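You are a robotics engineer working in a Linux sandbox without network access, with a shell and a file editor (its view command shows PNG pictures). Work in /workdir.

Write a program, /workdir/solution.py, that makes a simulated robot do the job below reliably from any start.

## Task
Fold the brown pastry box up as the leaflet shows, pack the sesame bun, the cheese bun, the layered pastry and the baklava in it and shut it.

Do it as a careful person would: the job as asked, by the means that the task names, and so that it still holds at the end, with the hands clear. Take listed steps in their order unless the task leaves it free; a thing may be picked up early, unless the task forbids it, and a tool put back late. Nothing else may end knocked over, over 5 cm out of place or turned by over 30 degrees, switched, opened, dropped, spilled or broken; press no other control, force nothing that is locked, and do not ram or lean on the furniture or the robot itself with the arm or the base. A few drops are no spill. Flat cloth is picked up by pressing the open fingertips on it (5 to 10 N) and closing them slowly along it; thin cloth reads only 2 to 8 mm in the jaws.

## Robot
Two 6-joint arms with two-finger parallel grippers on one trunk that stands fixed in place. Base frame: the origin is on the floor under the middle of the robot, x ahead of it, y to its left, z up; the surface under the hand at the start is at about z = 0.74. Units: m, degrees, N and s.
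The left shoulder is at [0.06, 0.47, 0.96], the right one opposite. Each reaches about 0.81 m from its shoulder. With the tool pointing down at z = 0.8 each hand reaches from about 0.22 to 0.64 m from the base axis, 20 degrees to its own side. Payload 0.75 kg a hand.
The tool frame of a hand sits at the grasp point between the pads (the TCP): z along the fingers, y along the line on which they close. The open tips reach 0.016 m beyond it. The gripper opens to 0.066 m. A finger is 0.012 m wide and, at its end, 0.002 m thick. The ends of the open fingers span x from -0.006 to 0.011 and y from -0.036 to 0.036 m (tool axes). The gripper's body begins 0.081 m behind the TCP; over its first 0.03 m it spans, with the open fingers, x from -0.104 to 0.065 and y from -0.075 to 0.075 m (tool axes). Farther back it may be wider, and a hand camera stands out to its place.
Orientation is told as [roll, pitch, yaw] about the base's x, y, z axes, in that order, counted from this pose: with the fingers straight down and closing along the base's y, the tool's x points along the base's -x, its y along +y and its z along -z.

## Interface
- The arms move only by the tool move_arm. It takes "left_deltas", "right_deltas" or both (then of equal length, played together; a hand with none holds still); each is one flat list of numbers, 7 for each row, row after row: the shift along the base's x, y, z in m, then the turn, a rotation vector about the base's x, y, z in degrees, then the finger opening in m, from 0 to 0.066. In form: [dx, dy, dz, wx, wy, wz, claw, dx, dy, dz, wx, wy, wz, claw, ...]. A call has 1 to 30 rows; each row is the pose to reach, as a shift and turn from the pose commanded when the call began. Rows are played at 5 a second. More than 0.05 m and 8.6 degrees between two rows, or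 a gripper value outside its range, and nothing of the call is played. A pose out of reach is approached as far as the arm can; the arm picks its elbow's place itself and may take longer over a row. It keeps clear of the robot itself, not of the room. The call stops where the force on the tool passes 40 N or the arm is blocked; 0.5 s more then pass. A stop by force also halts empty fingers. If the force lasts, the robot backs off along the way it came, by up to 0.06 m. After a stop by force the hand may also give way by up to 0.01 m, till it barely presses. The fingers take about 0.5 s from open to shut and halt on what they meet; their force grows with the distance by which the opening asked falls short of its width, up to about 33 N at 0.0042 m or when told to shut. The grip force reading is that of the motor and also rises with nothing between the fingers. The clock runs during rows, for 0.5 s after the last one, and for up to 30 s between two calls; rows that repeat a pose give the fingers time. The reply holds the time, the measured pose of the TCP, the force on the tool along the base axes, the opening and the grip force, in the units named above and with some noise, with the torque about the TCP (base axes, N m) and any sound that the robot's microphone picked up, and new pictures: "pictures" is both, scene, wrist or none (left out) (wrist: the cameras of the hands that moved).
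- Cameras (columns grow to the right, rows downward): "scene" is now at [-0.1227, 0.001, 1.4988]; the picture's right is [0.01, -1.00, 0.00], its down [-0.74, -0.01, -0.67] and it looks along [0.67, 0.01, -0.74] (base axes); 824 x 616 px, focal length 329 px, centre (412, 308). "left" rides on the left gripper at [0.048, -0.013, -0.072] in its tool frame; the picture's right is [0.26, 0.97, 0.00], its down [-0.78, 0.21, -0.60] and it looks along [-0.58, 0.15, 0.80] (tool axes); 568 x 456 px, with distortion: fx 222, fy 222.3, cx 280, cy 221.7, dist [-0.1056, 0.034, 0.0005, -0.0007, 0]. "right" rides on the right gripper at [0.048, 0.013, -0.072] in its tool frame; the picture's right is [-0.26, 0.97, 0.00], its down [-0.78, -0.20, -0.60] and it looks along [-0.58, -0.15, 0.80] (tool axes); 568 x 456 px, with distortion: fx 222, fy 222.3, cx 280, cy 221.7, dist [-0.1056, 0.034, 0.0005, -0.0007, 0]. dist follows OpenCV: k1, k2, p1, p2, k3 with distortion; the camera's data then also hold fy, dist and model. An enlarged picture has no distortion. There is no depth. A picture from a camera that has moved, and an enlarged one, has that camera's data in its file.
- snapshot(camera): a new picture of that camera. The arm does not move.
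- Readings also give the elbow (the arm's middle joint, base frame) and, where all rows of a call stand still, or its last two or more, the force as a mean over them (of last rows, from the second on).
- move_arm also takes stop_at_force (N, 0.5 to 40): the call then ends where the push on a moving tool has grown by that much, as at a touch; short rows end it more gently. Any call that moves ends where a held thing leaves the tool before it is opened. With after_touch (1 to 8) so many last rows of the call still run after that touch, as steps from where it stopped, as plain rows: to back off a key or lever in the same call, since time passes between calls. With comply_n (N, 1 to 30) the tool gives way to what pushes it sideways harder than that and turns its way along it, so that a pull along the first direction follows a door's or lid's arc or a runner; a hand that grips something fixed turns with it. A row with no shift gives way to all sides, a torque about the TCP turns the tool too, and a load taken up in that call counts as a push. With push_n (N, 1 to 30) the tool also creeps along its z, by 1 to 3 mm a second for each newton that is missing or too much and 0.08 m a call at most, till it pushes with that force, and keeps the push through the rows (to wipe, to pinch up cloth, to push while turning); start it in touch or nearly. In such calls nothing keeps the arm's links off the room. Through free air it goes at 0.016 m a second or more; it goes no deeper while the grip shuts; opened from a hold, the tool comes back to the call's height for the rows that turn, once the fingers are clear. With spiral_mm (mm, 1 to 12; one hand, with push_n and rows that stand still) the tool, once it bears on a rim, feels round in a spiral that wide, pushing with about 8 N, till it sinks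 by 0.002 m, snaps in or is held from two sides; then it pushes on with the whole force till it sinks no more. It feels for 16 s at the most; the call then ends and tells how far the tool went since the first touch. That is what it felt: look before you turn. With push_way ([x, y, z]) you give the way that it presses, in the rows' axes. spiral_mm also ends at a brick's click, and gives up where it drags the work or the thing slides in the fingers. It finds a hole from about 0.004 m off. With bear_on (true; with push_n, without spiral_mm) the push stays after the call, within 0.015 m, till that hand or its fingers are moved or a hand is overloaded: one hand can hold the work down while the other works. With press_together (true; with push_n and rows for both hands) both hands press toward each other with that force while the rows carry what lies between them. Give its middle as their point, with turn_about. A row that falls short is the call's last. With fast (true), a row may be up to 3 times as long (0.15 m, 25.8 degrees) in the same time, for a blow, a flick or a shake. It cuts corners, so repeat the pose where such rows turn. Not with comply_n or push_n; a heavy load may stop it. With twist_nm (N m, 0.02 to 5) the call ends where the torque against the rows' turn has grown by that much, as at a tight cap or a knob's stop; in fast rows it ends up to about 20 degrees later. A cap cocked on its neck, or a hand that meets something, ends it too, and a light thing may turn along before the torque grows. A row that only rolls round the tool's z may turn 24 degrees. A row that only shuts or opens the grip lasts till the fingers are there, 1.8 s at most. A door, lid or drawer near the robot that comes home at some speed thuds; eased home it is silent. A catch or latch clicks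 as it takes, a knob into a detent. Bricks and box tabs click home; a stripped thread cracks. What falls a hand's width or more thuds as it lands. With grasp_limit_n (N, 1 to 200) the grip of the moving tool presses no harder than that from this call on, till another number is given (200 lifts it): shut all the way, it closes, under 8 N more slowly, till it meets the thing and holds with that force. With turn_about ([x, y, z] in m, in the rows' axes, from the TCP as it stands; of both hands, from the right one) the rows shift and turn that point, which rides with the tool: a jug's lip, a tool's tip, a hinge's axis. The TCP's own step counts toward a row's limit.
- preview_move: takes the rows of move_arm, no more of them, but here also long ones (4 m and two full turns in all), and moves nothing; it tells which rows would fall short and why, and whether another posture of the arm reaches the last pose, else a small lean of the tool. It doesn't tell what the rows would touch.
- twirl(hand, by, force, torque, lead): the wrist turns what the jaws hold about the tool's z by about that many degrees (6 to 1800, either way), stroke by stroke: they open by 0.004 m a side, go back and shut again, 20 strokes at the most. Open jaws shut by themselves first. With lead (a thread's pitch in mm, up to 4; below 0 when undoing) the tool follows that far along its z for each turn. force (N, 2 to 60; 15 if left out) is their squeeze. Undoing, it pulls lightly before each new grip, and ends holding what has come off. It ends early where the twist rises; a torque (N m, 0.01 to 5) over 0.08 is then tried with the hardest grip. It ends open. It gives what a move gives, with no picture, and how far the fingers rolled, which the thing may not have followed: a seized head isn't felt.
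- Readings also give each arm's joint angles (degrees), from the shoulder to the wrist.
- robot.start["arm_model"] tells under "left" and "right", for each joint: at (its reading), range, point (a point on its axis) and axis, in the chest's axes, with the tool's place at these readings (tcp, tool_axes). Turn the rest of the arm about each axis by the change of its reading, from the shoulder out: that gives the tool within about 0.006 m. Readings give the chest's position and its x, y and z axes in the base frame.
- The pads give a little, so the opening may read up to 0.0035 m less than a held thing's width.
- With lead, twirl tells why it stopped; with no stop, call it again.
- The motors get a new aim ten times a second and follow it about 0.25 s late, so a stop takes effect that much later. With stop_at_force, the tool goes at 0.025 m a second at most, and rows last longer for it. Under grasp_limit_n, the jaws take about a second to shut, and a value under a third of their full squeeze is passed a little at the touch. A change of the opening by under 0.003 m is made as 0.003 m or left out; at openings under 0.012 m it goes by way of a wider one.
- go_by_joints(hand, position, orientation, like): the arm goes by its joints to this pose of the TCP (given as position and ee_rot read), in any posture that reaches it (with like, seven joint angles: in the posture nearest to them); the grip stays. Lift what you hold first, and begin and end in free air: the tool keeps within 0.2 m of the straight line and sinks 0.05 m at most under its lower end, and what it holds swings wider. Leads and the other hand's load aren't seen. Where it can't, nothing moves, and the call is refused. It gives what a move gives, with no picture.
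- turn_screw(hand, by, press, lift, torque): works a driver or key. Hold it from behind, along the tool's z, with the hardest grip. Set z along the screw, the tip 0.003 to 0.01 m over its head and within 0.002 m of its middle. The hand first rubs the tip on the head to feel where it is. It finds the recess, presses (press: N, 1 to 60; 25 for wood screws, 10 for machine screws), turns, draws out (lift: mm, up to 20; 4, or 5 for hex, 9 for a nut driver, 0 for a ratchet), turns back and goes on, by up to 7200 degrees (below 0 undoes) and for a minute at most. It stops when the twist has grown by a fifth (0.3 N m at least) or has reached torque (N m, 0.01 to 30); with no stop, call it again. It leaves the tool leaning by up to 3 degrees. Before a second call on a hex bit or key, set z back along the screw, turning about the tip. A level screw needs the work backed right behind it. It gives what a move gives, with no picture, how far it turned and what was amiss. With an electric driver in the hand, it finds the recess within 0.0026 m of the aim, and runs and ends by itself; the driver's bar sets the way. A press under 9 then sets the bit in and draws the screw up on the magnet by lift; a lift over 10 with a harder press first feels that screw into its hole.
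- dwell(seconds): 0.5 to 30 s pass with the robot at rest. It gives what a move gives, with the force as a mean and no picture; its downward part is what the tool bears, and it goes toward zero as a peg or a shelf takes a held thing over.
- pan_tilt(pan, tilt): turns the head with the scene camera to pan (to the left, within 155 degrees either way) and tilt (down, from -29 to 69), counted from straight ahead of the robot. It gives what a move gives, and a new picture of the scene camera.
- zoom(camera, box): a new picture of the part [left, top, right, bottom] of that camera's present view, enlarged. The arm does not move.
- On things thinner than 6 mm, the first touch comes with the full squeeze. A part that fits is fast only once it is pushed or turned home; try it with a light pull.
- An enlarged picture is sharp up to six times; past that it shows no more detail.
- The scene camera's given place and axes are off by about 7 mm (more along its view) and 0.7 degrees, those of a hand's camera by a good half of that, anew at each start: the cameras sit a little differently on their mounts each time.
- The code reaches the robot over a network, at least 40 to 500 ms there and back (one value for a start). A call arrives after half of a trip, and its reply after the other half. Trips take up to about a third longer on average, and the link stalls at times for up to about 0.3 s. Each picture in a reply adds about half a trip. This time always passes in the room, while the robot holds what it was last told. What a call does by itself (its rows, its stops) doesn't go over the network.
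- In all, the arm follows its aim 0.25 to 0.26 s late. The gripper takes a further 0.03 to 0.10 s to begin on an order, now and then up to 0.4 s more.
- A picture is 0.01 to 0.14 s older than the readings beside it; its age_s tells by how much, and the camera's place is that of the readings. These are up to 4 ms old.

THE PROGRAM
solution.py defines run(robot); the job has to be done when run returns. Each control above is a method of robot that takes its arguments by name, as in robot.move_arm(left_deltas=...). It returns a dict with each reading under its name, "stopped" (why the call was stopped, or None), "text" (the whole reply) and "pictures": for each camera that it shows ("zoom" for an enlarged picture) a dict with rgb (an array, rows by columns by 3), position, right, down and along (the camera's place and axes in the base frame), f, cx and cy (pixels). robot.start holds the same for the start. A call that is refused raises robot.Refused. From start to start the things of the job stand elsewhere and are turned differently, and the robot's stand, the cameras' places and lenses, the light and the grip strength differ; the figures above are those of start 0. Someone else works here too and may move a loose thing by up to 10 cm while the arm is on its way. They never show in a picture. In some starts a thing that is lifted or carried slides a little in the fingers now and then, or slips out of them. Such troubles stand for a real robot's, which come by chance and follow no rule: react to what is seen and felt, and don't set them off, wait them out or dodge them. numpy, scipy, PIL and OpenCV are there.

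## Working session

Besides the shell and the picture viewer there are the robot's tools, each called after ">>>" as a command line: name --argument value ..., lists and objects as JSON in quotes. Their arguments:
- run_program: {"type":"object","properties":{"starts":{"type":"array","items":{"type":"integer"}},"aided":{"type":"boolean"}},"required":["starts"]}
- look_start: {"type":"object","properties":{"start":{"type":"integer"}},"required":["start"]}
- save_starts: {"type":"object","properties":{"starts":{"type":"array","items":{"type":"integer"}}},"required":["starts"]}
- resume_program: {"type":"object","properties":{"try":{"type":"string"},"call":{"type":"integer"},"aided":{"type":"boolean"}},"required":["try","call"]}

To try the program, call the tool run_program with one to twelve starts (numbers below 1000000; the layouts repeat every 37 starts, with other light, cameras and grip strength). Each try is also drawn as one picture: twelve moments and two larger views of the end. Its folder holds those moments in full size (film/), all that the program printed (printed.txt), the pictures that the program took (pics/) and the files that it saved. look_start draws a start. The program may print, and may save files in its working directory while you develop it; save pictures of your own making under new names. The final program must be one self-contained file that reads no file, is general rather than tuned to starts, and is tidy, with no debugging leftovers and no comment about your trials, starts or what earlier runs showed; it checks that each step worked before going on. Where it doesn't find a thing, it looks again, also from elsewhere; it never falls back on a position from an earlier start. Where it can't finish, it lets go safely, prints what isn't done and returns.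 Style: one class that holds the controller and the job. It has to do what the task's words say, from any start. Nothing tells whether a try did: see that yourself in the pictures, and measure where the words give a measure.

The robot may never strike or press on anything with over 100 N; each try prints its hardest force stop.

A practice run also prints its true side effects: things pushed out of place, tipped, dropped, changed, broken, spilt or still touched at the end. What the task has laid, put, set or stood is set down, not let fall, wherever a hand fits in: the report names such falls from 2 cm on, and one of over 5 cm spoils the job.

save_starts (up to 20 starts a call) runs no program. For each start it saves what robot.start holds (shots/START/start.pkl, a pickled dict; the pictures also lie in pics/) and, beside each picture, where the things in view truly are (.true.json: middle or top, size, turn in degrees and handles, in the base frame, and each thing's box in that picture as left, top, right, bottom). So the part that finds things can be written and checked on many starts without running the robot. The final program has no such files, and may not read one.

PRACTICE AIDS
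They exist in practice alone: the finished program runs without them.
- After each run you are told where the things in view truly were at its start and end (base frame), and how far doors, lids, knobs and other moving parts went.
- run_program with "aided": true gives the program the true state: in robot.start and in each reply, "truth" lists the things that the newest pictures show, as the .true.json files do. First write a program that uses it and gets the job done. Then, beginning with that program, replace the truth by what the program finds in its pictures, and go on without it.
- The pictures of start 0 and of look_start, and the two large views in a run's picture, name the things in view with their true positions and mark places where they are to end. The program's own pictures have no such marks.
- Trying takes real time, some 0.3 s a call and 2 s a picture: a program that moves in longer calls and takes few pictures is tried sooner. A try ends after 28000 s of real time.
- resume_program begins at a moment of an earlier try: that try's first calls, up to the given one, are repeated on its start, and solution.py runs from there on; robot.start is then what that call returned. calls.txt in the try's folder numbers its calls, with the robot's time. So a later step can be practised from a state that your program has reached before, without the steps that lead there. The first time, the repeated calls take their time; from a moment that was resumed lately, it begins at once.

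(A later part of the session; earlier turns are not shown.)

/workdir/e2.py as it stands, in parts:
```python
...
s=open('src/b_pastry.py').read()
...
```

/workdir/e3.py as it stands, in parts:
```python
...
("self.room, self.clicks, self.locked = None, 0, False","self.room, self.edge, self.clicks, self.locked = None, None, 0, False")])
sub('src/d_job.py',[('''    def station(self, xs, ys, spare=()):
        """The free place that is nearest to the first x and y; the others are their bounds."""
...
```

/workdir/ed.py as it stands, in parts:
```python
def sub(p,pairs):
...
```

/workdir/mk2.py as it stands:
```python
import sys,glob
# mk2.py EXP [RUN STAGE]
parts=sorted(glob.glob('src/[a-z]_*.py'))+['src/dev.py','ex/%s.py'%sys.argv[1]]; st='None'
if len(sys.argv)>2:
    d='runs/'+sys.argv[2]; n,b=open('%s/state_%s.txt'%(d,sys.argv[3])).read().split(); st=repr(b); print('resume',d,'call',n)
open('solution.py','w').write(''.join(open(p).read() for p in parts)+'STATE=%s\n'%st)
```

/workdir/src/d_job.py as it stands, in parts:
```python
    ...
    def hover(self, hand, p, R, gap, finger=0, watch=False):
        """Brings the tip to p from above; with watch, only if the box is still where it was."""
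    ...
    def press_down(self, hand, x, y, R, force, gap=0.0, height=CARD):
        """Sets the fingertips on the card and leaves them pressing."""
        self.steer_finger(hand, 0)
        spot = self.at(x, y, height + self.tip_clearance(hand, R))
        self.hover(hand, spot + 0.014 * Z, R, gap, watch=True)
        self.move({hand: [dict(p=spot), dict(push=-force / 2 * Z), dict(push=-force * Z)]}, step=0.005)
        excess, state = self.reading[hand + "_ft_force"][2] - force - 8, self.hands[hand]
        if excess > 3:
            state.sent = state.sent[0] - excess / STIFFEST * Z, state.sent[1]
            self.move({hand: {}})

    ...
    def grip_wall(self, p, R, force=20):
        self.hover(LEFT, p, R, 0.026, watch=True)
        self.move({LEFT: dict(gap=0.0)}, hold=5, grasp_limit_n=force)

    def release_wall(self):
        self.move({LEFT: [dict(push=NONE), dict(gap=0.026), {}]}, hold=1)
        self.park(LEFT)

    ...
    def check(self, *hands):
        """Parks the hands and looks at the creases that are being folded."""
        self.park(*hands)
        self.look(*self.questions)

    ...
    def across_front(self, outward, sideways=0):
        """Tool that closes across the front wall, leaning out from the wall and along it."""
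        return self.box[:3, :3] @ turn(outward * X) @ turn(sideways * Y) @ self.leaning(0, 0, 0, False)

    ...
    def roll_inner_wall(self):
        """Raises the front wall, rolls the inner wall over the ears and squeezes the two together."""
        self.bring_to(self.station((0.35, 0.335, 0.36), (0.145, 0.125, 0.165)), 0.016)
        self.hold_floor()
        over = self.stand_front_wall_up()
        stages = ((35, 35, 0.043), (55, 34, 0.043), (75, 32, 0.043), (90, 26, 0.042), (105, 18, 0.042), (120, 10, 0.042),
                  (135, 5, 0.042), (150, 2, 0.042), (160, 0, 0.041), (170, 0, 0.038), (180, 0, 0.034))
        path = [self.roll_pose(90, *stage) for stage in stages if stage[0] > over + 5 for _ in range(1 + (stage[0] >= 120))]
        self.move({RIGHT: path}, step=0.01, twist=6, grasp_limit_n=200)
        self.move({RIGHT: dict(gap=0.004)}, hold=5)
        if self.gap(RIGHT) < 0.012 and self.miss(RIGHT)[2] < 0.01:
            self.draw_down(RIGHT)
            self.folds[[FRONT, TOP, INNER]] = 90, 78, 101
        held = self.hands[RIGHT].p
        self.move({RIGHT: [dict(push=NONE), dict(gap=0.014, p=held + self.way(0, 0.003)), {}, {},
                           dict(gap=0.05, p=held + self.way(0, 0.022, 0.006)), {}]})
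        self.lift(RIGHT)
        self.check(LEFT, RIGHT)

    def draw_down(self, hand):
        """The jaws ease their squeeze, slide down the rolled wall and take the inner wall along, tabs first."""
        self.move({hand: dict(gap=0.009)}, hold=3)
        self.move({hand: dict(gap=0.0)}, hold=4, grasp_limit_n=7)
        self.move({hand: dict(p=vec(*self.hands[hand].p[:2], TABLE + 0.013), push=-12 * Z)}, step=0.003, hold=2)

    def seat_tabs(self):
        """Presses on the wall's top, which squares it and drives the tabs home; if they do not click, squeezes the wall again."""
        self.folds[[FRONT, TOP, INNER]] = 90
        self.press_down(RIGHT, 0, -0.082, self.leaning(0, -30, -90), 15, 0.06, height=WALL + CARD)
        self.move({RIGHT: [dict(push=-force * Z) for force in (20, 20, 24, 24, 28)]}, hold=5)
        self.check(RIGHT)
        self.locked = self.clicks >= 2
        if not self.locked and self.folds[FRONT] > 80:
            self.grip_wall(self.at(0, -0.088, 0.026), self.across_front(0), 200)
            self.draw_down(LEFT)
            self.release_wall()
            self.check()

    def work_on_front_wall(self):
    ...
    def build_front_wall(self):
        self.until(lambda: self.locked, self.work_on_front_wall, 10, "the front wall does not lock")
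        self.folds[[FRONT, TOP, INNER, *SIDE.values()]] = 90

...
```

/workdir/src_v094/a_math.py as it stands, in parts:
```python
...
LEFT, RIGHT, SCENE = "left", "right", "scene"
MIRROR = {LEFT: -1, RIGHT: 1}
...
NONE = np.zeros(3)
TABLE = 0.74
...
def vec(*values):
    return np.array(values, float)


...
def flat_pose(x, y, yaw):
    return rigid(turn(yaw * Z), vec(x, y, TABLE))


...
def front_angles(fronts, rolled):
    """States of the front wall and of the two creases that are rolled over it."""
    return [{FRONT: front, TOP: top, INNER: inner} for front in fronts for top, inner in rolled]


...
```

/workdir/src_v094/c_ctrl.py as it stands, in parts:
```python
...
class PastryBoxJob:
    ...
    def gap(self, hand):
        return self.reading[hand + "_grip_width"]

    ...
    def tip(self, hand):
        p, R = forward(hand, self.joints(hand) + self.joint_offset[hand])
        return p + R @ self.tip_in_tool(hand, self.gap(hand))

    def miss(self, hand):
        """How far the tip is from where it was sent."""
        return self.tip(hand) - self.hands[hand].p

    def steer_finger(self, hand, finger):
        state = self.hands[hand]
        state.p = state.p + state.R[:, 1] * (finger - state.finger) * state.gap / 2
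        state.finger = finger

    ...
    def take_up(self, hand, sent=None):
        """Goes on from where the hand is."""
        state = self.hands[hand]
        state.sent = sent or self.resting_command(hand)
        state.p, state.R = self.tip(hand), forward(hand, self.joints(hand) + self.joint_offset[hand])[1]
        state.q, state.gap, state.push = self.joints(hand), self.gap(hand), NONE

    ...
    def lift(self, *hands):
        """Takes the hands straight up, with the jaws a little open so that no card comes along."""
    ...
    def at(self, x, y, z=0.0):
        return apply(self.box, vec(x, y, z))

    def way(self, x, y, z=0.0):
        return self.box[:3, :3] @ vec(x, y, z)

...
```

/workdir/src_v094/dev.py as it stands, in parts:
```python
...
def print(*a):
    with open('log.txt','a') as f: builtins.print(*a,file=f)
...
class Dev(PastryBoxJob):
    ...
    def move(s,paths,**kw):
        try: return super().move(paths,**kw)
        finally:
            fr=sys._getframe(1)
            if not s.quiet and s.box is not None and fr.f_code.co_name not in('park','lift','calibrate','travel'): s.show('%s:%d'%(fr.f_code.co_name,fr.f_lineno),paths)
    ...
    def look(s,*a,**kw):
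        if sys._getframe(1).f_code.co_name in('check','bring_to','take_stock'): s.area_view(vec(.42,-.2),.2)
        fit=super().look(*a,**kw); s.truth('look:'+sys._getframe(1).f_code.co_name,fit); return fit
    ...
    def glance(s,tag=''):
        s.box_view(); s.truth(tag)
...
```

```bash
cd /workdir; cat > t63.py <<'E'
import glob,re
pat=re.compile(r'\[(\d+)\] (\w+):(\d+) (\w) B \[(.*?)\] err \[(.*?)\] F \[(.*?)\] g (\S+) q')
for f in sorted(glob.glob('runs/08[2-9]*/log.txt')+glob.glob('runs/09*/log.txt')):
    out=[]; on=False; L=open(f).read().split('\n')
    for i,l in enumerate(L):
        m=pat.match(l)
        if l.startswith('SOUND'): out.append('*'*l.count('click'))
        elif m and (m[2] in('roll_inner_wall','draw_down','seat_tabs') or m[2]=='grip_wall' and 'draw_down' in ' '.join(L[i+1:i+3])):
            B=m[5].split(); e=m[6].split()
            if float(m[8])>40 and m[2]!='seat_tabs': out.append('|'); continue
            out.append('seat' if m[2]=='seat_tabs' else '%s%s%s(%.0f,%.0f)'%(m[4],m[2][0],m[8],float(e[1]),float(B[2])))
        elif 'look:check' in l and out and out[-1] in('|','seat'):
            t=re.search(r'top=([\d.]+)',l); n=re.search(r' in=([\d.]+)',l)
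            if t and n: out.append('<%s %s>'%(t[1][:2],n[1][:3]))
    if out: print(f[5:-8].replace('start',''),' '.join(out)[:200])
E
python3 t63.py
```

```text
082_41 rr11.7(0,20) rr3.3(-1,22) rd8.8(-0,21) rd0.0(-1,20) rd0.0(-4,8) | <0. 0.3> rr14.7(7,22) rr8.6(1,22) rd8.1(1,21) rd8.8(1,21) ** rd9.2(2,8) | <80 98.> seat <95 84.>
082_42 rr12.9(3,22) rr8.5(-1,22) rd8.9(-1,20) rd8.9(-0,21) ** rd8.9(-1,15) | <79 100> seat <95 84.>
082_46 rr12.2(1,21) rr8.6(-1,21) ** rd9.2(-1,19) rd8.6(-1,19) rd8.6(-0,18) | <80 99.> seat <95 84.>
082_53 rr14.0(5,23) rr8.4(-0,23) rd10.1(1,21) rd8.7(-0,21) ** rd9.0(0,16) | <79 99.> seat <94 85.>
082_54 rr15.1(6,20) rr8.7(0,21) rd8.7(0,18) rd8.7(0,19) ** rd9.0(1,13) | <79 99.> seat <95 84.>
082_55 rr16.4(7,20) rr8.6(-0,20) rd8.8(-0,19) rd9.0(0,20) ** rd9.0(0,7) | <80 99.> seat <95 84.>
082_56 rr15.2(5,23) rr8.5(-1,24) rd10.2(-0,20) rd8.6(-1,20) ** rd8.9(-1,15) | <79 99.> seat <95 84.>
089_37 rr15.0(8,22) rr8.4(2,22) rd9.8(3,21) rd10.1(3,21) rd10.1(3,7) | <50 64.> rr11.9(1,23) rr8.4(-0,22) rd10.1(1,20) rd8.8(0,20) ** rd8.8(0,14) | <78 100> seat <93 85.>
089_39 rr12.0(0,23) rr8.7(-1,23) ** rd8.8(-0,21) rd8.8(-0,21) rd9.1(-0,12) | <80 98.> seat <95 84.>
089_40 rr13.3(3,26) rr8.4(-1,25) rd10.2(-1,21) rd10.2(-0,21) rd10.5(-0,8) | <50 64.> rr11.5(-1,21) rr8.4(-2,21) rd9.3(-2,21) rd8.4(-2,21) ** rd8.7(-2,19) | <79 100> seat <95 84.>
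089_43 rr13.8(4,21) rr8.4(-1,21) rd10.2(-0,18) rd10.2(-0,18) rd8.7(-1,7) | <74 104> ** seat <95 84.>
089_45 rr13.7(4,22) rr8.6(-0,22) rd8.6(-1,20) rd8.6(-1,21) ** rd9.4(-1,6) | <79 99.> seat <95 84.>
089_47 rr14.3(6,22) rr9.7(2,22) rd10.1(2,22) rd10.2(2,21) rd10.6(2,8) | <51 64.> rr12.6(1,22) rr8.8(-2,22) rd8.8(-2,20) rd9.5(-1,20) rd9.2(-2,8) | <76 102> ** seat <95 85.>
089_48 rr12.6(3,23) rr8.4(-0,23) rd8.8(-0,19) rd8.4(-0,20) ** rd8.8(0,19) | <79 100> seat <95 84.>
089_49 rr14.7(5,22) rr8.4(-1,22) rd10.1(1,19) rd10.2(1,19) rd8.6(-0,6) | <74 104> ** seat <93 85.>
089_51 rr13.0(5,23) rr8.3(1,23) rd10.1(2,20) rd10.1(2,20) rd10.3(2,7) | <50 64.> rr11.3(-0,20) rr8.5(-1,21) rd9.4(-1,20) rd8.5(-1,20) rd8.6(-1,15) ** | <78 100> seat <95 84.>
089_52 rr13.7(6,24) rr8.3(2,24) rd9.9(3,21) rd10.2(3,21) rd10.4(3,7) | <51 64.> rr11.3(1,24) rr8.4(-1,23) rd10.1(0,20) rd10.2(0,20) rd8.5(-1,7) | <75 103> ** seat <94 85.>
089_75 rr13.8(5,22) rr8.3(0,22) rd9.9(1,19) rd10.1(1,19) rd8.5(0,6) | <75 103> ** seat <94 85.>
090_44 rr17.6(7,23) rr16.7(6,23) | <52 47.> rr14.1(4,22) rr8.5(-1,22) rd9.7(-0,19) rd9.7(-0,19) rd9.1(-2,8) | <75 103> ** seat <95 84.>
090_74 rr17.0(9,21) rr8.5(1,21) rd8.8(1,19) rd9.5(2,20) rd9.5(1,8) | <78 101> ** seat <94 84.>
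090_81 rr11.6(2,22) rr8.2(-1,22) rd10.0(1,20) rd10.0(1,20) rd8.6(-1,8) | <75 103> ** seat <95 84.>
090_93 rr14.3(5,23) rr8.4(0,23) rd10.1(1,20) rd8.6(0,20) ** rd8.8(0,18) | <79 100> seat <93 85.>
092_113 rr16.2(6,21) rr8.4(-2,22) rd8.6(-2,19) rd8.4(-1,20) ** rd9.5(-1,8) | <79 99.> seat <95 84.>
092_116 rr16.0(7,23) rr8.4(0,24) rd8.6(0,21) rd8.4(0,21) rd8.4(0,21) | <74 104> ** seat <95 84.>
092_117 rr14.8(6,21) rr8.7(0,21) rd8.9(-0,17) rd9.9(1,18) rd9.1(0,9) | <75 103> ** seat <95 85.>
092_122 rr14.3(5,23) rr8.5(-0,23) rd8.5(-0,20) rd8.5(-0,20) ** rd8.7(1,17) | <79 99.> seat <90 88.>
092_127 rr11.2(1,21) rr8.6(-0,21) rd8.6(-1,19) ** rd8.5(-0,19) rd8.5(-0,19) | <79 99.> seat <95 84.>
092_129 rr16.7(8,23) rr14.1(6,23) | <52 50.> rr12.8(4,23) rr8.4(-0,23) rd10.1(1,19) rd8.8(0,19) ** rd9.0(1,15) | <79 99.> seat <94 84.>
093_117 rr15.4(6,23) rr8.6(-0,23) rd10.1(1,21) rd8.9(0,20) ** rd8.9(0,9) | <79 99.> seat <94 84.>
093_122 rr16.1(6,22) rr8.5(-1,22) rd8.3(-1,22) rd9.0(-0,22) ** rd9.2(0,9) | <80 99.> seat <95 84.>
093_150 rr16.0(6,22) rr11.6(2,23) rd10.9(1,23) rd10.9(1,22) rd11.2(1,8) | <51 63.> rr13.1(1,23) rr8.7(-2,23) rd8.8(-3,19) rd8.7(-3,20) ** rd9.2(-3,9) | <79 99.> seat <94 84.>
093_154 rr13.9(7,20) rr8.4(2,20) rd10.4(3,18) rd10.3(3,18) rd10.4(3,8) | <50 64.> rr12.5(4,19) rr8.4(0,19) rd10.1(2,19) rd10.1(3,19) rd9.3(2,8) | <75 103> ** seat <91 87.>
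093_159 rr12.6(5,23) rr8.2(1,23) rd10.2(2,19) rd10.2(2,19) rd10.2(2,6) | <50 64.> rr14.3(0,23) rr8.8(-2,23) rd10.5(-1,20) rd8.5(-2,20) ** rd8.8(-1,14) | <78 100> seat <85 93.>
094_122 rr13.8(6,24) rr10.3(2,24) rd11.3(0,23) rd8.5(1,23) ** rd9.0(2,19) | <79 99.> seat <93 85.>
094_150 rr15.5(5,21) rr11.9(2,22) rd11.4(1,22) rd11.1(2,21) rd11.2(1,8) | <69 107> seat <70 107> lg8.3(0,25) ld11.6(2,24) ld10.2(2,24) ld10.5(2,9) seat <69 108> lg8.3(1,26) ld11.2(2,25) ld10.5(2,24) ld11.2(3,
094_153 rr14.2(5,22) rr8.3(0,22) rd10.2(2,21) rd8.6(0,21) ** rd8.9(1,16) | <79 99.> seat <95 84.>
094_191 rr16.2(6,23) rr8.4(-2,23) rd9.8(-0,21) rd9.8(-0,21) rd9.2(-1,7) | <79 99.> ** seat <93 85.>
094_196 rr13.7(5,22) rr8.4(1,22) rd10.3(2,18) rd10.3(2,18) rd8.7(1,7) | <76 102> ** seat <93 85.>
094_198 rr12.5(1,21) rr8.3(-1,21) rd10.1(0,19) rd8.6(-0,19) ** rd9.1(0,14) | <79 99.> seat <93 85.>
094_202 rr14.5(6,22) rr8.3(-0,22) rd9.9(1,22) rd10.2(1,21) rd10.6(2,8) | <50 64.> rr11.9(0,21) rr8.3(-2,21) rd9.9(-1,20) rd8.6(-2,20) ** rd8.9(-1,17) | <79 100> seat <94 84.>
094_203 rr17.6(8,21) rr8.6(-1,22) rd9.4(-0,21) rd8.6(-0,21) rd8.6(0,20) | <76 102> ** seat <95 84.>
```

```bash
cd /workdir; grep -A14 "^\[287\]" runs/094_start150/log.txt | cut -c1-230 | sed 's/  */ /g'; ls runs/094_start150/pics | tail -12; ls runs/094_start150/film; ls runs/094_start150/state*; sed -n '196,204p;220,226p' runs/094_start150/calls.txt | cut -c1-200
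```

```text
[287] draw_down:1410 l B [ -1.7 -84.2 9. ] err [-2.4 3.5 -4. ] F [-0.1 -1.4 11.4] g 13.3 q [54 45 78 1 55 54]
[288] release_wall:1160 l B [ -2.4 -83.4 8.5] err [-3.1 4.3 -4.5] F [-0.6 1.9 0.4] g 26.5 q [54 45 78 1 56 54]
Starting over, as the box is not in sight.
FAILED building the front wall the box is not in sight
 > end [299] true [0.265, 0.564, 0.971] 46.0 tilt 30 est-true [ 185.5 -687.3] -33.8 fw=88.1/87 top=67.3/75 in=91.4/74 bw=2/0 lid=-2?/0 S+=90/86 S-=90/90 W-=1?/0 E+f=90/86 E+b=87/87 E-f=90/85 E-b=86/87
340_zoom.json
340_zoom.png
341_zoom.json
341_zoom.png
342_zoom.json
342_zoom.png
343_zoom.json
343_zoom.png
344_zoom.json
344_zoom.png
345_zoom.json
345_zoom.png
00_0s.png
01_28s.png
02_58s.png
03_96s.png
04_121s.png
05_154s.png
06_206s.png
07_262s.png
08_326s.png
09_450s.png
10_562s.png
11_680s.png
runs/094_start150/state_s0.txt
runs/094_start150/state_s1.txt
runs/094_start150/state_s2.txt
runs/094_start150/state_s3.txt
196 450.3 s move_arm
197 453.3 s move_arm
198 459.3 s move_arm
199 461.1 s move_arm
200 462.5 s move_arm
201 464.0 s move_arm
202 465.6 s move_arm
203 467.4 s move_arm
204 468.9 s move_arm
220 507.9 s move_arm
221 509.9 s move_arm
222 511.3 s move_arm
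223 512.9 s move_arm
224 515.0 s move_arm
225 516.6 s move_arm
226 518.0 s move_arm
```

```bash
cd /workdir; cat ex/full.py; python3 - <<'E'
from ed import sub
sub('src/d_job.py',[
('''        held = self.hands[RIGHT].p
        self.move({RIGHT: [dict(push=NONE), dict(gap=0.014, p=held + self.way(0, 0.003)), {}, {},
                           dict(gap=0.05, p=held + self.way(0, 0.022, 0.006)), {}]})
        self.lift(RIGHT)
        self.check(LEFT, RIGHT)

    def draw_down(self, hand):
        """The jaws ease their squeeze, slide down the rolled wall and take the inner wall along, tabs first."""
        self.move({hand: dict(gap=0.009)}, hold=3)
        self.move({hand: dict(gap=0.0)}, hold=4, grasp_limit_n=7)
        self.move({hand: dict(p=vec(*self.hands[hand].p[:2], TABLE + 0.013), push=-12 * Z)}, step=0.003, hold=2)
''','''        self.leave_front_wall(RIGHT)

    def draw_down(self, hand):
        """With the lightest grip that keeps it shut, the jaws slide down the rolled wall and take the inner wall along."""
        for force in (7, 10, 13, 17):
            self.move({hand: dict(gap=0.0)}, hold=4, grasp_limit_n=force)
            if self.gap(hand) < 0.0094:
                break
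        self.move({hand: dict(p=vec(*self.hands[hand].p[:2], TABLE + 0.013), push=-(force + 5) * Z)}, step=0.003, hold=2)

    def leave_front_wall(self, hand):
        """Opens the jaws so far that an inner wall that springs out does not catch on them."""
        self.steer_finger(hand, 1)
        held = self.hands[hand].p
        self.move({hand: [dict(push=NONE), dict(gap=0.014, p=held + self.way(0, 0.003)), {}, {},
                          dict(gap=0.05, p=held + self.way(0, 0.022, 0.006)), {}]})
        self.lift(hand)
        self.check(LEFT, RIGHT)
'''),
('''        if self.gap(RIGHT) < 0.012 and self.miss(RIGHT)[2] < 0.01:
            self.draw_down(RIGHT)
''','''        if self.gap(RIGHT) < 0.0125 and self.miss(RIGHT)[2] < 0.01:
            self.move({RIGHT: dict(gap=0.009)}, hold=3)
            self.draw_down(RIGHT)
'''),
('''            self.grip_wall(self.at(0, -0.088, 0.026), self.across_front(0), 200)
            self.draw_down(LEFT)
            self.release_wall()
            self.check()
''','''            self.hover(LEFT, self.at(0, -0.088, 0.022), self.across_front(0), 0.026, watch=True)
            self.draw_down(LEFT)
            self.leave_front_wall(LEFT)
''')])
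E
cat > ex/stuck.py <<'E'
def experiment(b):
    for h in MIRROR: b.take_up(h)
    b.box=flat_pose(.356,.146,0); b.folds[[FRONT,TOP,INNER]]=90,78,101
    b.questions=[front_angles((87, 90), ((75, 104), (90, 90)))]
    b.look()
    b.hover(LEFT, b.at(0, -0.088, 0.022), b.across_front(0), 0.026, watch=True)
    b.draw_down(LEFT); b.leave_front_wall(LEFT)
    b.build_front_wall(); b.glance('end'); print('DONE',b.clicks)
E
python3 mk2.py stuck 094_start150 s3
```

```text
def experiment(b):
    steps=b.steps()
    for i in range(getattr(b,'k',0),len(steps)):
        b.k=i; b.mark('s%d'%i)
        try: steps[i][1]()
        except Setback as e:
            print('FAILED',steps[i][0],e); b.let_go(); b.glance('end'); return
    b.k=len(steps); b.mark('end'); b.glance('end'); print('DONE t',b.reading['t'])
resume runs/094_start150 call 150
```

>>> resume_program --try "094_start150" --call 217 --aided true

```text
start 150: the program ran to its end; ended at 542 s after 22 calls; force stops 0; side effects: none; picture: runs/095_start150/film.png
truly, at the start (base frame, m): brown pastry box middle [0.34, 0.149, 0.741], turned -10.0 degrees; sesame bun middle [0.328, -0.268, 0.759], turned 34.0 degrees; brown pastry box inside top [0.34, 0.151, 0.743], turned -10.0 degrees; cheese bun middle [0.337, -0.136, 0.759], turned 34.0 degrees; layered pastry middle [0.396, -0.222, 0.757], turned 34.0 degrees; baklava middle [0.27, -0.182, 0.756], turned 34.0 degrees; brown pastry box front wall middle [0.32, 0.033, 0.741], turned to -0.0 degrees (shut 90.0, open 0.0); brown pastry box wall top middle [0.315, 0.003, 0.741], turned to -0.0 degrees (shut 90.0, open 0.0); brown pastry box right side middle [0.452, 0.13, 0.741], turned to -0.0 degrees (shut 90.0, open 0.0); brown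 pastry box right front ear middle [0.432, 0.014, 0.741], turned to -0.0 degrees (shut 90.0, open 0.0); brown pastry box left side middle [0.228, 0.168, 0.741], turned to -0.0 degrees (shut 90.0, open 0.0); brown pastry box inner wall middle [0.31, -0.026, 0.741], turned to -0.0 degrees (shut 90.0, open 0.0); brown pastry box left front ear middle [0.209, 0.052, 0.741], turned to -0.0 degrees (shut 90.0, open 0.0); brown pastry box back wall middle [0.36, 0.266, 0.741], turned to -0.0 degrees (shut 90.0, open 0.0); pastry pan middle [0.333, -0.202, 0.744], turned 34.0 degrees; brown pastry box right back ear middle [0.471, 0.246, 0.741], turned to 0.0 degrees (shut 90.0, open 0.0)
truly, at the end (base frame, m): brown pastry box middle [0.361, 0.138, 0.742], turned 1.0 degrees; sesame bun middle [0.328, -0.268, 0.759], turned 34.0 degrees; brown pastry box inside top [0.361, 0.14, 0.743], turned 1.0 degrees; cheese bun middle [0.337, -0.136, 0.759], turned 34.0 degrees; layered pastry middle [0.396, -0.222, 0.757], turned 34.0 degrees; baklava middle [0.27, -0.182, 0.756], turned 34.0 degrees; brown pastry box lid flap middle [0.357, 0.478, 0.742], turned to 0.0 degrees (shut 90.0, open 0.0); brown pastry box left lid wing middle [0.255, 0.372, 0.743], turned to 1.3 degrees (shut 90.0, open 0.0); brown pastry box lid middle [0.358, 0.369, 0.743], turned to -2.0 degrees (shut 90.0, open 0.0); brown pastry box right lid wing middle [0.461, 0.374, 0.743], turned to 0.1 degrees (shut 90.0, open 0.0); brown pastry box left back ear middle [0.303, 0.227, 0.768], turned to 87.2 degrees (shut 90.0, open 0.0); brown pastry box back wall middle [0.359, 0.256, 0.742], turned to 1.7 degrees (shut 90.0, open 0.0); brown pastry box right back ear middle [0.417, 0.228, 0.768], turned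 to 87.4 degrees (shut 90.0, open 0.0); red napkin middle [0.579, 0.675, 0.761], its own corners [[0.563, 0.674, 0.751], [0.668, 0.68, 0.741], [0.531, 0.612, 0.752], [0.474, 0.661, 0.741]], 18% lying open; pastry pan middle [0.333, -0.202, 0.744], turned 34.0 degrees
truly, parts that move: brown pastry box front wall turns from 90 (shut) to 0 (open) degrees: -0 at the start, -1.3 to 90.4 on the way, 89.5 at the end; brown pastry box wall top turns from 90 (shut) to 0 (open) degrees: -0 at the start, -0.1 to 95.1 on the way, 95 at the end; brown pastry box right side turns from 90 (shut) to 0 (open) degrees: -0 at the start, -0 to 160.3 on the way, 90 at the end; brown pastry box right front ear turns from 90 (shut) to 0 (open) degrees: -0 at the start, -76.2 to 150 on the way, 89.6 at the end; brown pastry box left side turns from 90 (shut) to 0 (open) degrees: -0 at the start, -0 to 160.9 on the way, 90 at the end; brown pastry box inner wall turns from 90 (shut) to 0 (open) degrees: -0 at the start, -0 to 109.8 on the way, 84.5 at the end; brown pastry box left front ear turns from 90 (shut) to 0 (open) degrees: -0 at the start, -78 to 152.5 on the way, 89.6 at the end; brown pastry box back wall turns from 90 (shut) to 0 (open) degrees: -0 at the start, -0 to 18.1 on the way, 1.7 at the end
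```

```bash
cd /workdir; cut -c1-200 runs/095_start150/log.txt | sed 's/  */ /g' | grep -v SETTLE | head -40; sed -n 92,104p runs/094_start150/log.txt | cut -c1-150 | sed 's/  */ /g' | head -3; ls runs/093_start159/state* runs/094_start202/state_s3*; grep -n "draw_down\|roll_inner" runs/094_start202/log.txt runs/093_start159/log.txt runs/093_start154/log.txt | cut -c1-90 | awk 'NR%6==2'
```

```text
 > look:experiment [151] true [0.36, 0.142, 0.741] 1.0 tilt 0 est-true [-4.6 3.6] 0.6 q 0.75 fw=-0.0/90 top=-0.1/78 in=0.1/101 bw=2/0 lid=-2/0 S+=88/86 S-=91/90 W-=1/0 E+f=85/86 E+b=88/87 E-f=86/85 
 > look:confirm_box [153] true [0.36, 0.142, 0.741] 1.0 tilt 0 est-true [-4.6 3.4] 0.6 q 0.77 fw=89.7/90 top=70.1/78 in=107.1/101 bw=2/0 lid=-2/0 S+=90/86 S-=90/90 W-=1/0 E+f=90/86 E+b=88/87 E-f=90/
[154] hover:1084 l B [ -0.2 -87. 22.9] err [-0.2 0.8 0.9] F [ 1.2 -0.5 0.7] g 25.8 q [54 44 77 1 57 54]
[155] draw_down:1406 l B [ -0.6 -86.9 21. ] err [-0.6 0.9 -1. ] F [0.1 1.4 4.1] g 10.5 q [54 44 77 1 57 54]
[156] draw_down:1406 l B [ -0.7 -86.4 21. ] err [-0.7 1.4 -1. ] F [-1. 1.5 2.4] g 8.8 q [54 44 77 1 57 54]
SOUND ['heard: click, click']
[157] draw_down:1409 l B [ -2. -84.7 7. ] err [-2. 3.1 -6. ] F [ 1.9 -3.6 12.4] g 9.2 q [54 46 77 1 56 54]
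[158] leave_front_wall:1415 l B [ 1.2 -64.1 17.8] err [ 1.1 1.8 -1.2] F [ 1.7 -3.3 -2.2] g 50.0 q [54 45 76 1 57 54]
 > look:check [162] true [0.362, 0.141, 0.741] 1.0 tilt 0 est-true [-4.5 4.6] 0.6 q 0.78 fw=89.6?/87 top=80.2?/83 in=98.9?/102 bw=2/0 lid=-2/0 S+=90?/86 S-=90?/90 W-=1/0 E+f=90?/86 E+b=87/87 E-f=90?
 > look:confirm_box [164] true [0.362, 0.141, 0.741] 1.0 tilt 0 est-true [-3.3 4.7] 0.8 q 0.80 fw=89.6/90 top=80.2/90 in=98.9/90 bw=2/0 lid=-2/0 S+=90/86 S-=90/90 W-=1/0 E+f=90/86 E+b=87/87 E-f=90/8
[165] hover:1084 r B [ -3.8 -81.2 72.9] err [-2.4 0.8 0.4] F [1.1 1.1 1.8] g 60.2 q [ 55 44 73 24 41 129]
[166] press_down:1099 r B [ -3.3 -80.8 58.7] err [-1.8 1.2 0.2] F [ 2.3 2.4 18.1] g 60.2 q [ 55 46 74 26 39 128]
[167] seat_tabs:1424 r B [ -3.4 -81.2 57.6] err [-2. 0.8 -0.9] F [ 1.2 3.9 29.3] g 60.2 q [ 55 46 74 26 39 128]
 > look:check [171] true [0.361, 0.138, 0.742] 1.0 tilt 0 est-true [-4.3 4.1] 0.8 q 0.88 fw=89.5?/87 top=95.0?/75 in=84.5?/104 bw=2/0 lid=-2/0 S+=90?/86 S-=90?/90 W-=1/0 E+f=90?/86 E+b=87/87 E-f=90?
 > end [172] true [0.361, 0.138, 0.742] 1.0 tilt 0 est-true [-4.3 4.1] 0.8 fw=89.5?/90 top=95.0?/90 in=84.5?/90 bw=2/0 lid=-2/0 S+=90? S-=90? W-=1/0 E+f=90?/86 E+b=87/87 E-f=90?/85 E-b=87/87
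DONE 2
===== s2 call 105 t 238.9
 bring_to [395. 175. 0.] from [406.4 167.5 -1.6]
 > look:confirm_box [107] true [0.409, 0.164, 0.741] -2.0 tilt 0 est-true [-2.7 3.5] -1.6 q 0.88 bw=2/0 lid=-2/0 S+=90/91 S-=92/90 W-=1/0 E+f=-41/-4
runs/093_start159/state_end.txt
runs/093_start159/state_s0.txt
runs/093_start159/state_s1.txt
runs/093_start159/state_s2.txt
runs/093_start159/state_s3.txt
runs/093_start159/state_s4.txt
runs/093_start159/state_s5.txt
runs/093_start159/state_s6.txt
runs/093_start159/state_s7.txt
runs/093_start159/state_s8.txt
runs/094_start202/state_s3.txt
runs/094_start202/log.txt:160:[202] roll_inner_wall:1396 r B [  0.1 -82.8  22.2] err [ 0.1
runs/094_start202/log.txt:176:[223] roll_inner_wall:1396 r B [  1.3 -84.4  21. ] err [ 1.3
runs/093_start159/log.txt:176:[201] roll_inner_wall:1386 r B [  0.7 -81.1  23.3] err [0.7 
runs/093_start159/log.txt:192:[220] roll_inner_wall:1386 r B [  1.  -84.1  22.9] err [ 1. 
runs/093_start154/log.txt:165:[189] roll_inner_wall:1386 r B [  1.7 -80.5  19.7] err [ 1.7
runs/093_start154/log.txt:193:[220] roll_inner_wall:1386 r B [ -3.2 -82.1  18.7] err [-3.2
```

```bash
cd /workdir; python3 - <<'E'
from ed import sub
sub('src/d_job.py',[
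('''            self.move({RIGHT: dict(gap=0.009)}, hold=3)
            self.draw_down(RIGHT)
''','''            self.steer_finger(RIGHT, 0)
            self.move({RIGHT: dict(p=self.tip(RIGHT), gap=0.009)}, hold=3)
            self.draw_down(RIGHT)
'''),
('''        self.steer_finger(hand, 1)
        held = self.hands[hand].p
        self.move({hand: [dict(push=NONE), dict(gap=0.014, p=held + self.way(0, 0.003)), {}, {},
                          dict(gap=0.05, p=held + self.way(0, 0.022, 0.006)), {}]})
''','''        self.steer_finger(hand, 0)
        held = self.hands[hand].p
        self.move({hand: [dict(push=NONE), dict(gap=0.014, p=held), {}, {}, dict(gap=0.05, p=held + self.way(0, 0.001, 0.006)), {}]})
''')])
E
cat > ex/front.py <<'E'
def experiment(b):
    b.build_front_wall(); b.glance('end'); print('DONE',b.clicks)
E
python3 mk2.py front 094_start202 s3
```

```text
resume runs/094_start202 call 162
```

>>> resume_program --try "094_start202" --call 162 --aided true

```text
start 202: the program ran to its end; ended at 505 s after 58 calls; force stops 0; side effects: none; picture: runs/096_start202/film.png
truly, at the start (base frame, m): brown pastry box middle [0.344, 0.017, 0.741], turned -29.0 degrees; sesame bun middle [0.369, -0.236, 0.759], turned -122.0 degrees; brown pastry box inside top [0.345, 0.019, 0.743], turned -29.0 degrees; cheese bun middle [0.414, -0.361, 0.759], turned -122.0 degrees; layered pastry middle [0.325, -0.306, 0.757], turned -122.0 degrees; baklava middle [0.457, -0.291, 0.756], turned -122.0 degrees; pastry pan middle [0.391, -0.299, 0.744], turned -122.0 degrees; brown pastry box front wall middle [0.286, -0.086, 0.741], turned to -0.0 degrees (shut 90.0, open 0.0); brown pastry box left side middle [0.245, 0.072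, 0.741], turned to -0.0 degrees (shut 90.0, open 0.0); brown pastry box left front ear middle [0.188, -0.03, 0.741], turned to -0.0 degrees (shut 90.0, open 0.0); brown pastry box wall top middle [0.272, -0.112, 0.741], turned to -0.0 degrees (shut 90.0, open 0.0); brown pastry box inner wall middle [0.257, -0.138, 0.741], turned to 0.0 degrees (shut 90.0, open 0.0); brown pastry box right side middle [0.443, -0.038, 0.741], turned to -0.0 degrees (shut 90.0, open 0.0); brown pastry box right front ear middle [0.385, -0.141, 0.741], turned to -0.0 degrees (shut 90.0, open 0.0); brown pastry box back wall middle [0.402, 0.12, 0.741], turned to -0.0 degrees (shut 90.0, open 0.0); brown pastry box left back ear middle [0.302, 0.175, 0.741], turned to 0.0 degrees (shut 90.0, open 0.0)
truly, at the end (base frame, m): brown pastry box middle [0.355, 0.149, 0.742], turned 0.0 degrees; sesame bun middle [0.369, -0.236, 0.759], turned -122.0 degrees; brown pastry box inside top [0.355, 0.15, 0.743], turned 0.0 degrees; cheese bun middle [0.414, -0.361, 0.759], turned -122.0 degrees; layered pastry middle [0.325, -0.306, 0.757], turned -122.0 degrees; baklava middle [0.457, -0.291, 0.756], turned -122.0 degrees; brown pastry box lid flap middle [0.355, 0.488, 0.742], turned to 0.2 degrees (shut 90.0, open 0.0); brown pastry box left lid wing middle [0.252, 0.383, 0.743], turned to 1.3 degrees (shut 90.0, open 0.0); brown pastry box lid middle [0.355, 0.38, 0.742], turned to -2.0 degrees (shut 90.0, open 0.0); brown pastry box right lid wing middle [0.458, 0.383, 0.742], turned to 0.1 degrees (shut 90.0, open 0.0); pastry pan middle [0.391, -0.299, 0.744], turned -122.0 degrees; brown pastry box left back ear middle [0.298, 0.238, 0.768], turned to 88.2 degrees (shut 90.0, open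 0.0); brown pastry box back wall middle [0.355, 0.267, 0.742], turned to 1.6 degrees (shut 90.0, open 0.0); brown pastry box right back ear middle [0.413, 0.238, 0.768], turned to 87.5 degrees (shut 90.0, open 0.0); red napkin middle [0.629, 0.625, 0.761], its own corners [[0.613, 0.624, 0.751], [0.718, 0.63, 0.741], [0.581, 0.562, 0.752], [0.524, 0.611, 0.741]], 18% lying open
truly, parts that move: brown pastry box front wall turns from 90 (shut) to 0 (open) degrees: -0 at the start, -2.8 to 90.4 on the way, 89.5 at the end; brown pastry box left side turns from 90 (shut) to 0 (open) degrees: -0 at the start, -0 to 160.8 on the way, 90 at the end; brown pastry box left front ear turns from 90 (shut) to 0 (open) degrees: -0 at the start, -77.9 to 152.9 on the way, 89.6 at the end; brown pastry box wall top turns from 90 (shut) to 0 (open) degrees: -0 at the start, -0.1 to 95 on the way, 95 at the end; brown pastry box inner wall turns from 90 (shut) to 0 (open) degrees: 0 at the start, 0 to 109.7 on the way, 84.2 at the end; brown pastry box right side turns from 90 (shut) to 0 (open) degrees: -0 at the start, -0 to 159.9 on the way, 90 at the end; brown pastry box right front ear turns from 90 (shut) to 0 (open) degrees: -0 at the start, -74.8 to 150 on the way, 89.6 at the end; brown pastry box back wall turns from 90 (shut) to 0 (open) degrees: -0 at the start, -0 to 17.4 on the way, 1.6 at the end
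```

```bash
cd /workdir; python3 mk2.py front 094_start150 s3
```

```text
resume runs/094_start150 call 150
```

>>> resume_program --try "094_start150" --call 150 --aided true

```text
start 150: the program ran to its end; ended at 543 s after 86 calls; force stops 0; side effects: none; picture: runs/097_start150/film.png
truly, at the start (base frame, m): brown pastry box middle [0.34, 0.149, 0.741], turned -10.0 degrees; sesame bun middle [0.328, -0.268, 0.759], turned 34.0 degrees; brown pastry box inside top [0.34, 0.151, 0.743], turned -10.0 degrees; cheese bun middle [0.337, -0.136, 0.759], turned 34.0 degrees; layered pastry middle [0.396, -0.222, 0.757], turned 34.0 degrees; baklava middle [0.27, -0.182, 0.756], turned 34.0 degrees; brown pastry box front wall middle [0.32, 0.033, 0.741], turned to -0.0 degrees (shut 90.0, open 0.0); brown pastry box wall top middle [0.315, 0.003, 0.741], turned to -0.0 degrees (shut 90.0, open 0.0); brown pastry box right side middle [0.452, 0.13, 0.741], turned to -0.0 degrees (shut 90.0, open 0.0); brown pastry box right front ear middle [0.432, 0.014, 0.741], turned to -0.0 degrees (shut 90.0, open 0.0); brown pastry box left side middle [0.228, 0.168, 0.741], turned to -0.0 degrees (shut 90.0, open 0.0); brown pastry box inner wall middle [0.31, -0.026, 0.741], turned to -0.0 degrees (shut 90.0, open 0.0); brown pastry box left front ear middle [0.209, 0.052, 0.741], turned to -0.0 degrees (shut 90.0, open 0.0); brown pastry box back wall middle [0.36, 0.266, 0.741], turned to -0.0 degrees (shut 90.0, open 0.0); pastry pan middle [0.333, -0.202, 0.744], turned 34.0 degrees; brown pastry box right back ear middle [0.471, 0.246, 0.741], turned to 0.0 degrees (shut 90.0, open 0.0)
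truly, at the end (base frame, m): brown pastry box middle [0.361, 0.14, 0.742], turned 0.0 degrees; sesame bun middle [0.328, -0.268, 0.759], turned 34.0 degrees; brown pastry box inside top [0.361, 0.142, 0.743], turned 0.0 degrees; cheese bun middle [0.337, -0.136, 0.759], turned 34.0 degrees; layered pastry middle [0.396, -0.222, 0.757], turned 34.0 degrees; baklava middle [0.27, -0.182, 0.756], turned 34.0 degrees; brown pastry box lid flap middle [0.359, 0.479, 0.742], turned to 0.0 degrees (shut 90.0, open 0.0); brown pastry box left lid wing middle [0.256, 0.374, 0.743], turned to 1.3 degrees (shut 90.0, open 0.0); brown pastry box lid middle [0.359, 0.371, 0.742], turned to -2.1 degrees (shut 90.0, open 0.0); brown pastry box right lid wing middle [0.462, 0.375, 0.742], turned to 0.1 degrees (shut 90.0, open 0.0); brown pastry box left back ear middle [0.303, 0.229, 0.768], turned to 87.2 degrees (shut 90.0, open 0.0); brown pastry box back wall middle [0.36, 0.258, 0.742], turned to 1.7 degrees (shut 90.0, open 0.0); brown pastry box right back ear middle [0.418, 0.23, 0.768], turned to 87.5 degrees (shut 90.0, open 0.0); red napkin middle [0.579, 0.675, 0.761], its own corners [[0.563, 0.674, 0.751], [0.668, 0.68, 0.741], [0.531, 0.612, 0.752], [0.474, 0.661, 0.741]], 18% lying open; pastry pan middle [0.333, -0.202, 0.744], turned 34.0 degrees
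truly, parts that move: brown pastry box front wall turns from 90 (shut) to 0 (open) degrees: -0 at the start, -1.3 to 90.5 on the way, 89.5 at the end; brown pastry box wall top turns from 90 (shut) to 0 (open) degrees: -0 at the start, -0.1 to 94.9 on the way, 94.9 at the end; brown pastry box right side turns from 90 (shut) to 0 (open) degrees: -0 at the start, -0 to 160.3 on the way, 89.8 at the end; brown pastry box right front ear turns from 90 (shut) to 0 (open) degrees: -0 at the start, -76.2 to 150 on the way, 89.6 at the end; brown pastry box left side turns from 90 (shut) to 0 (open) degrees: -0 at the start, -0 to 160.9 on the way, 89.8 at the end; brown pastry box inner wall turns from 90 (shut) to 0 (open) degrees: -0 at the start, -0 to 109.3 on the way, 84.3 at the end; brown pastry box left front ear turns from 90 (shut) to 0 (open) degrees: -0 at the start, -78 to 152.5 on the way, 89.6 at the end; brown pastry box back wall turns from 90 (shut) to 0 (open) degrees: -0 at the start, -0 to 18.1 on the way, 1.7 at the end
```

```bash
cd /workdir; sed -i 's/leave_front_wall/leave_front_wall/; s/in(.roll_inner_wall.,.draw_down.,.seat_tabs.)/in("roll_inner_wall","draw_down","seat_tabs","leave_front_wall")/' t63.py; python3 t63.py | tail -3; python3 mk2.py front 093_start159 s3; head -c 20 runs/093_start154/state_s3.txt
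```

```text
095_150 ld10.5(1,21) ld8.8(1,21) ** ld9.2(3,7) | <80 98.> seat <95 84.>
096_202 rr14.5(5,22) rr9.6(1,22) rr12.5(-1,22) rd8.6(-1,22) ** rd8.9(-0,20) | <80 99.> seat <95 84.>
097_150 rr17.7(8,22) rr14.6(5,22) | <52 51.> rr13.6(4,23) rr8.7(-1,23) rr8.8(-0,22) rd8.5(-1,23) ** rd9.0(-1,8) | <80 98.> seat <94 84.>
resume runs/093_start159 call 162
150 eJzs3QmcHFWBP3Bu
```

```bash
cd /workdir; cp -r src src_v098; python3 mk2.py full
```

```text
(no output)
```

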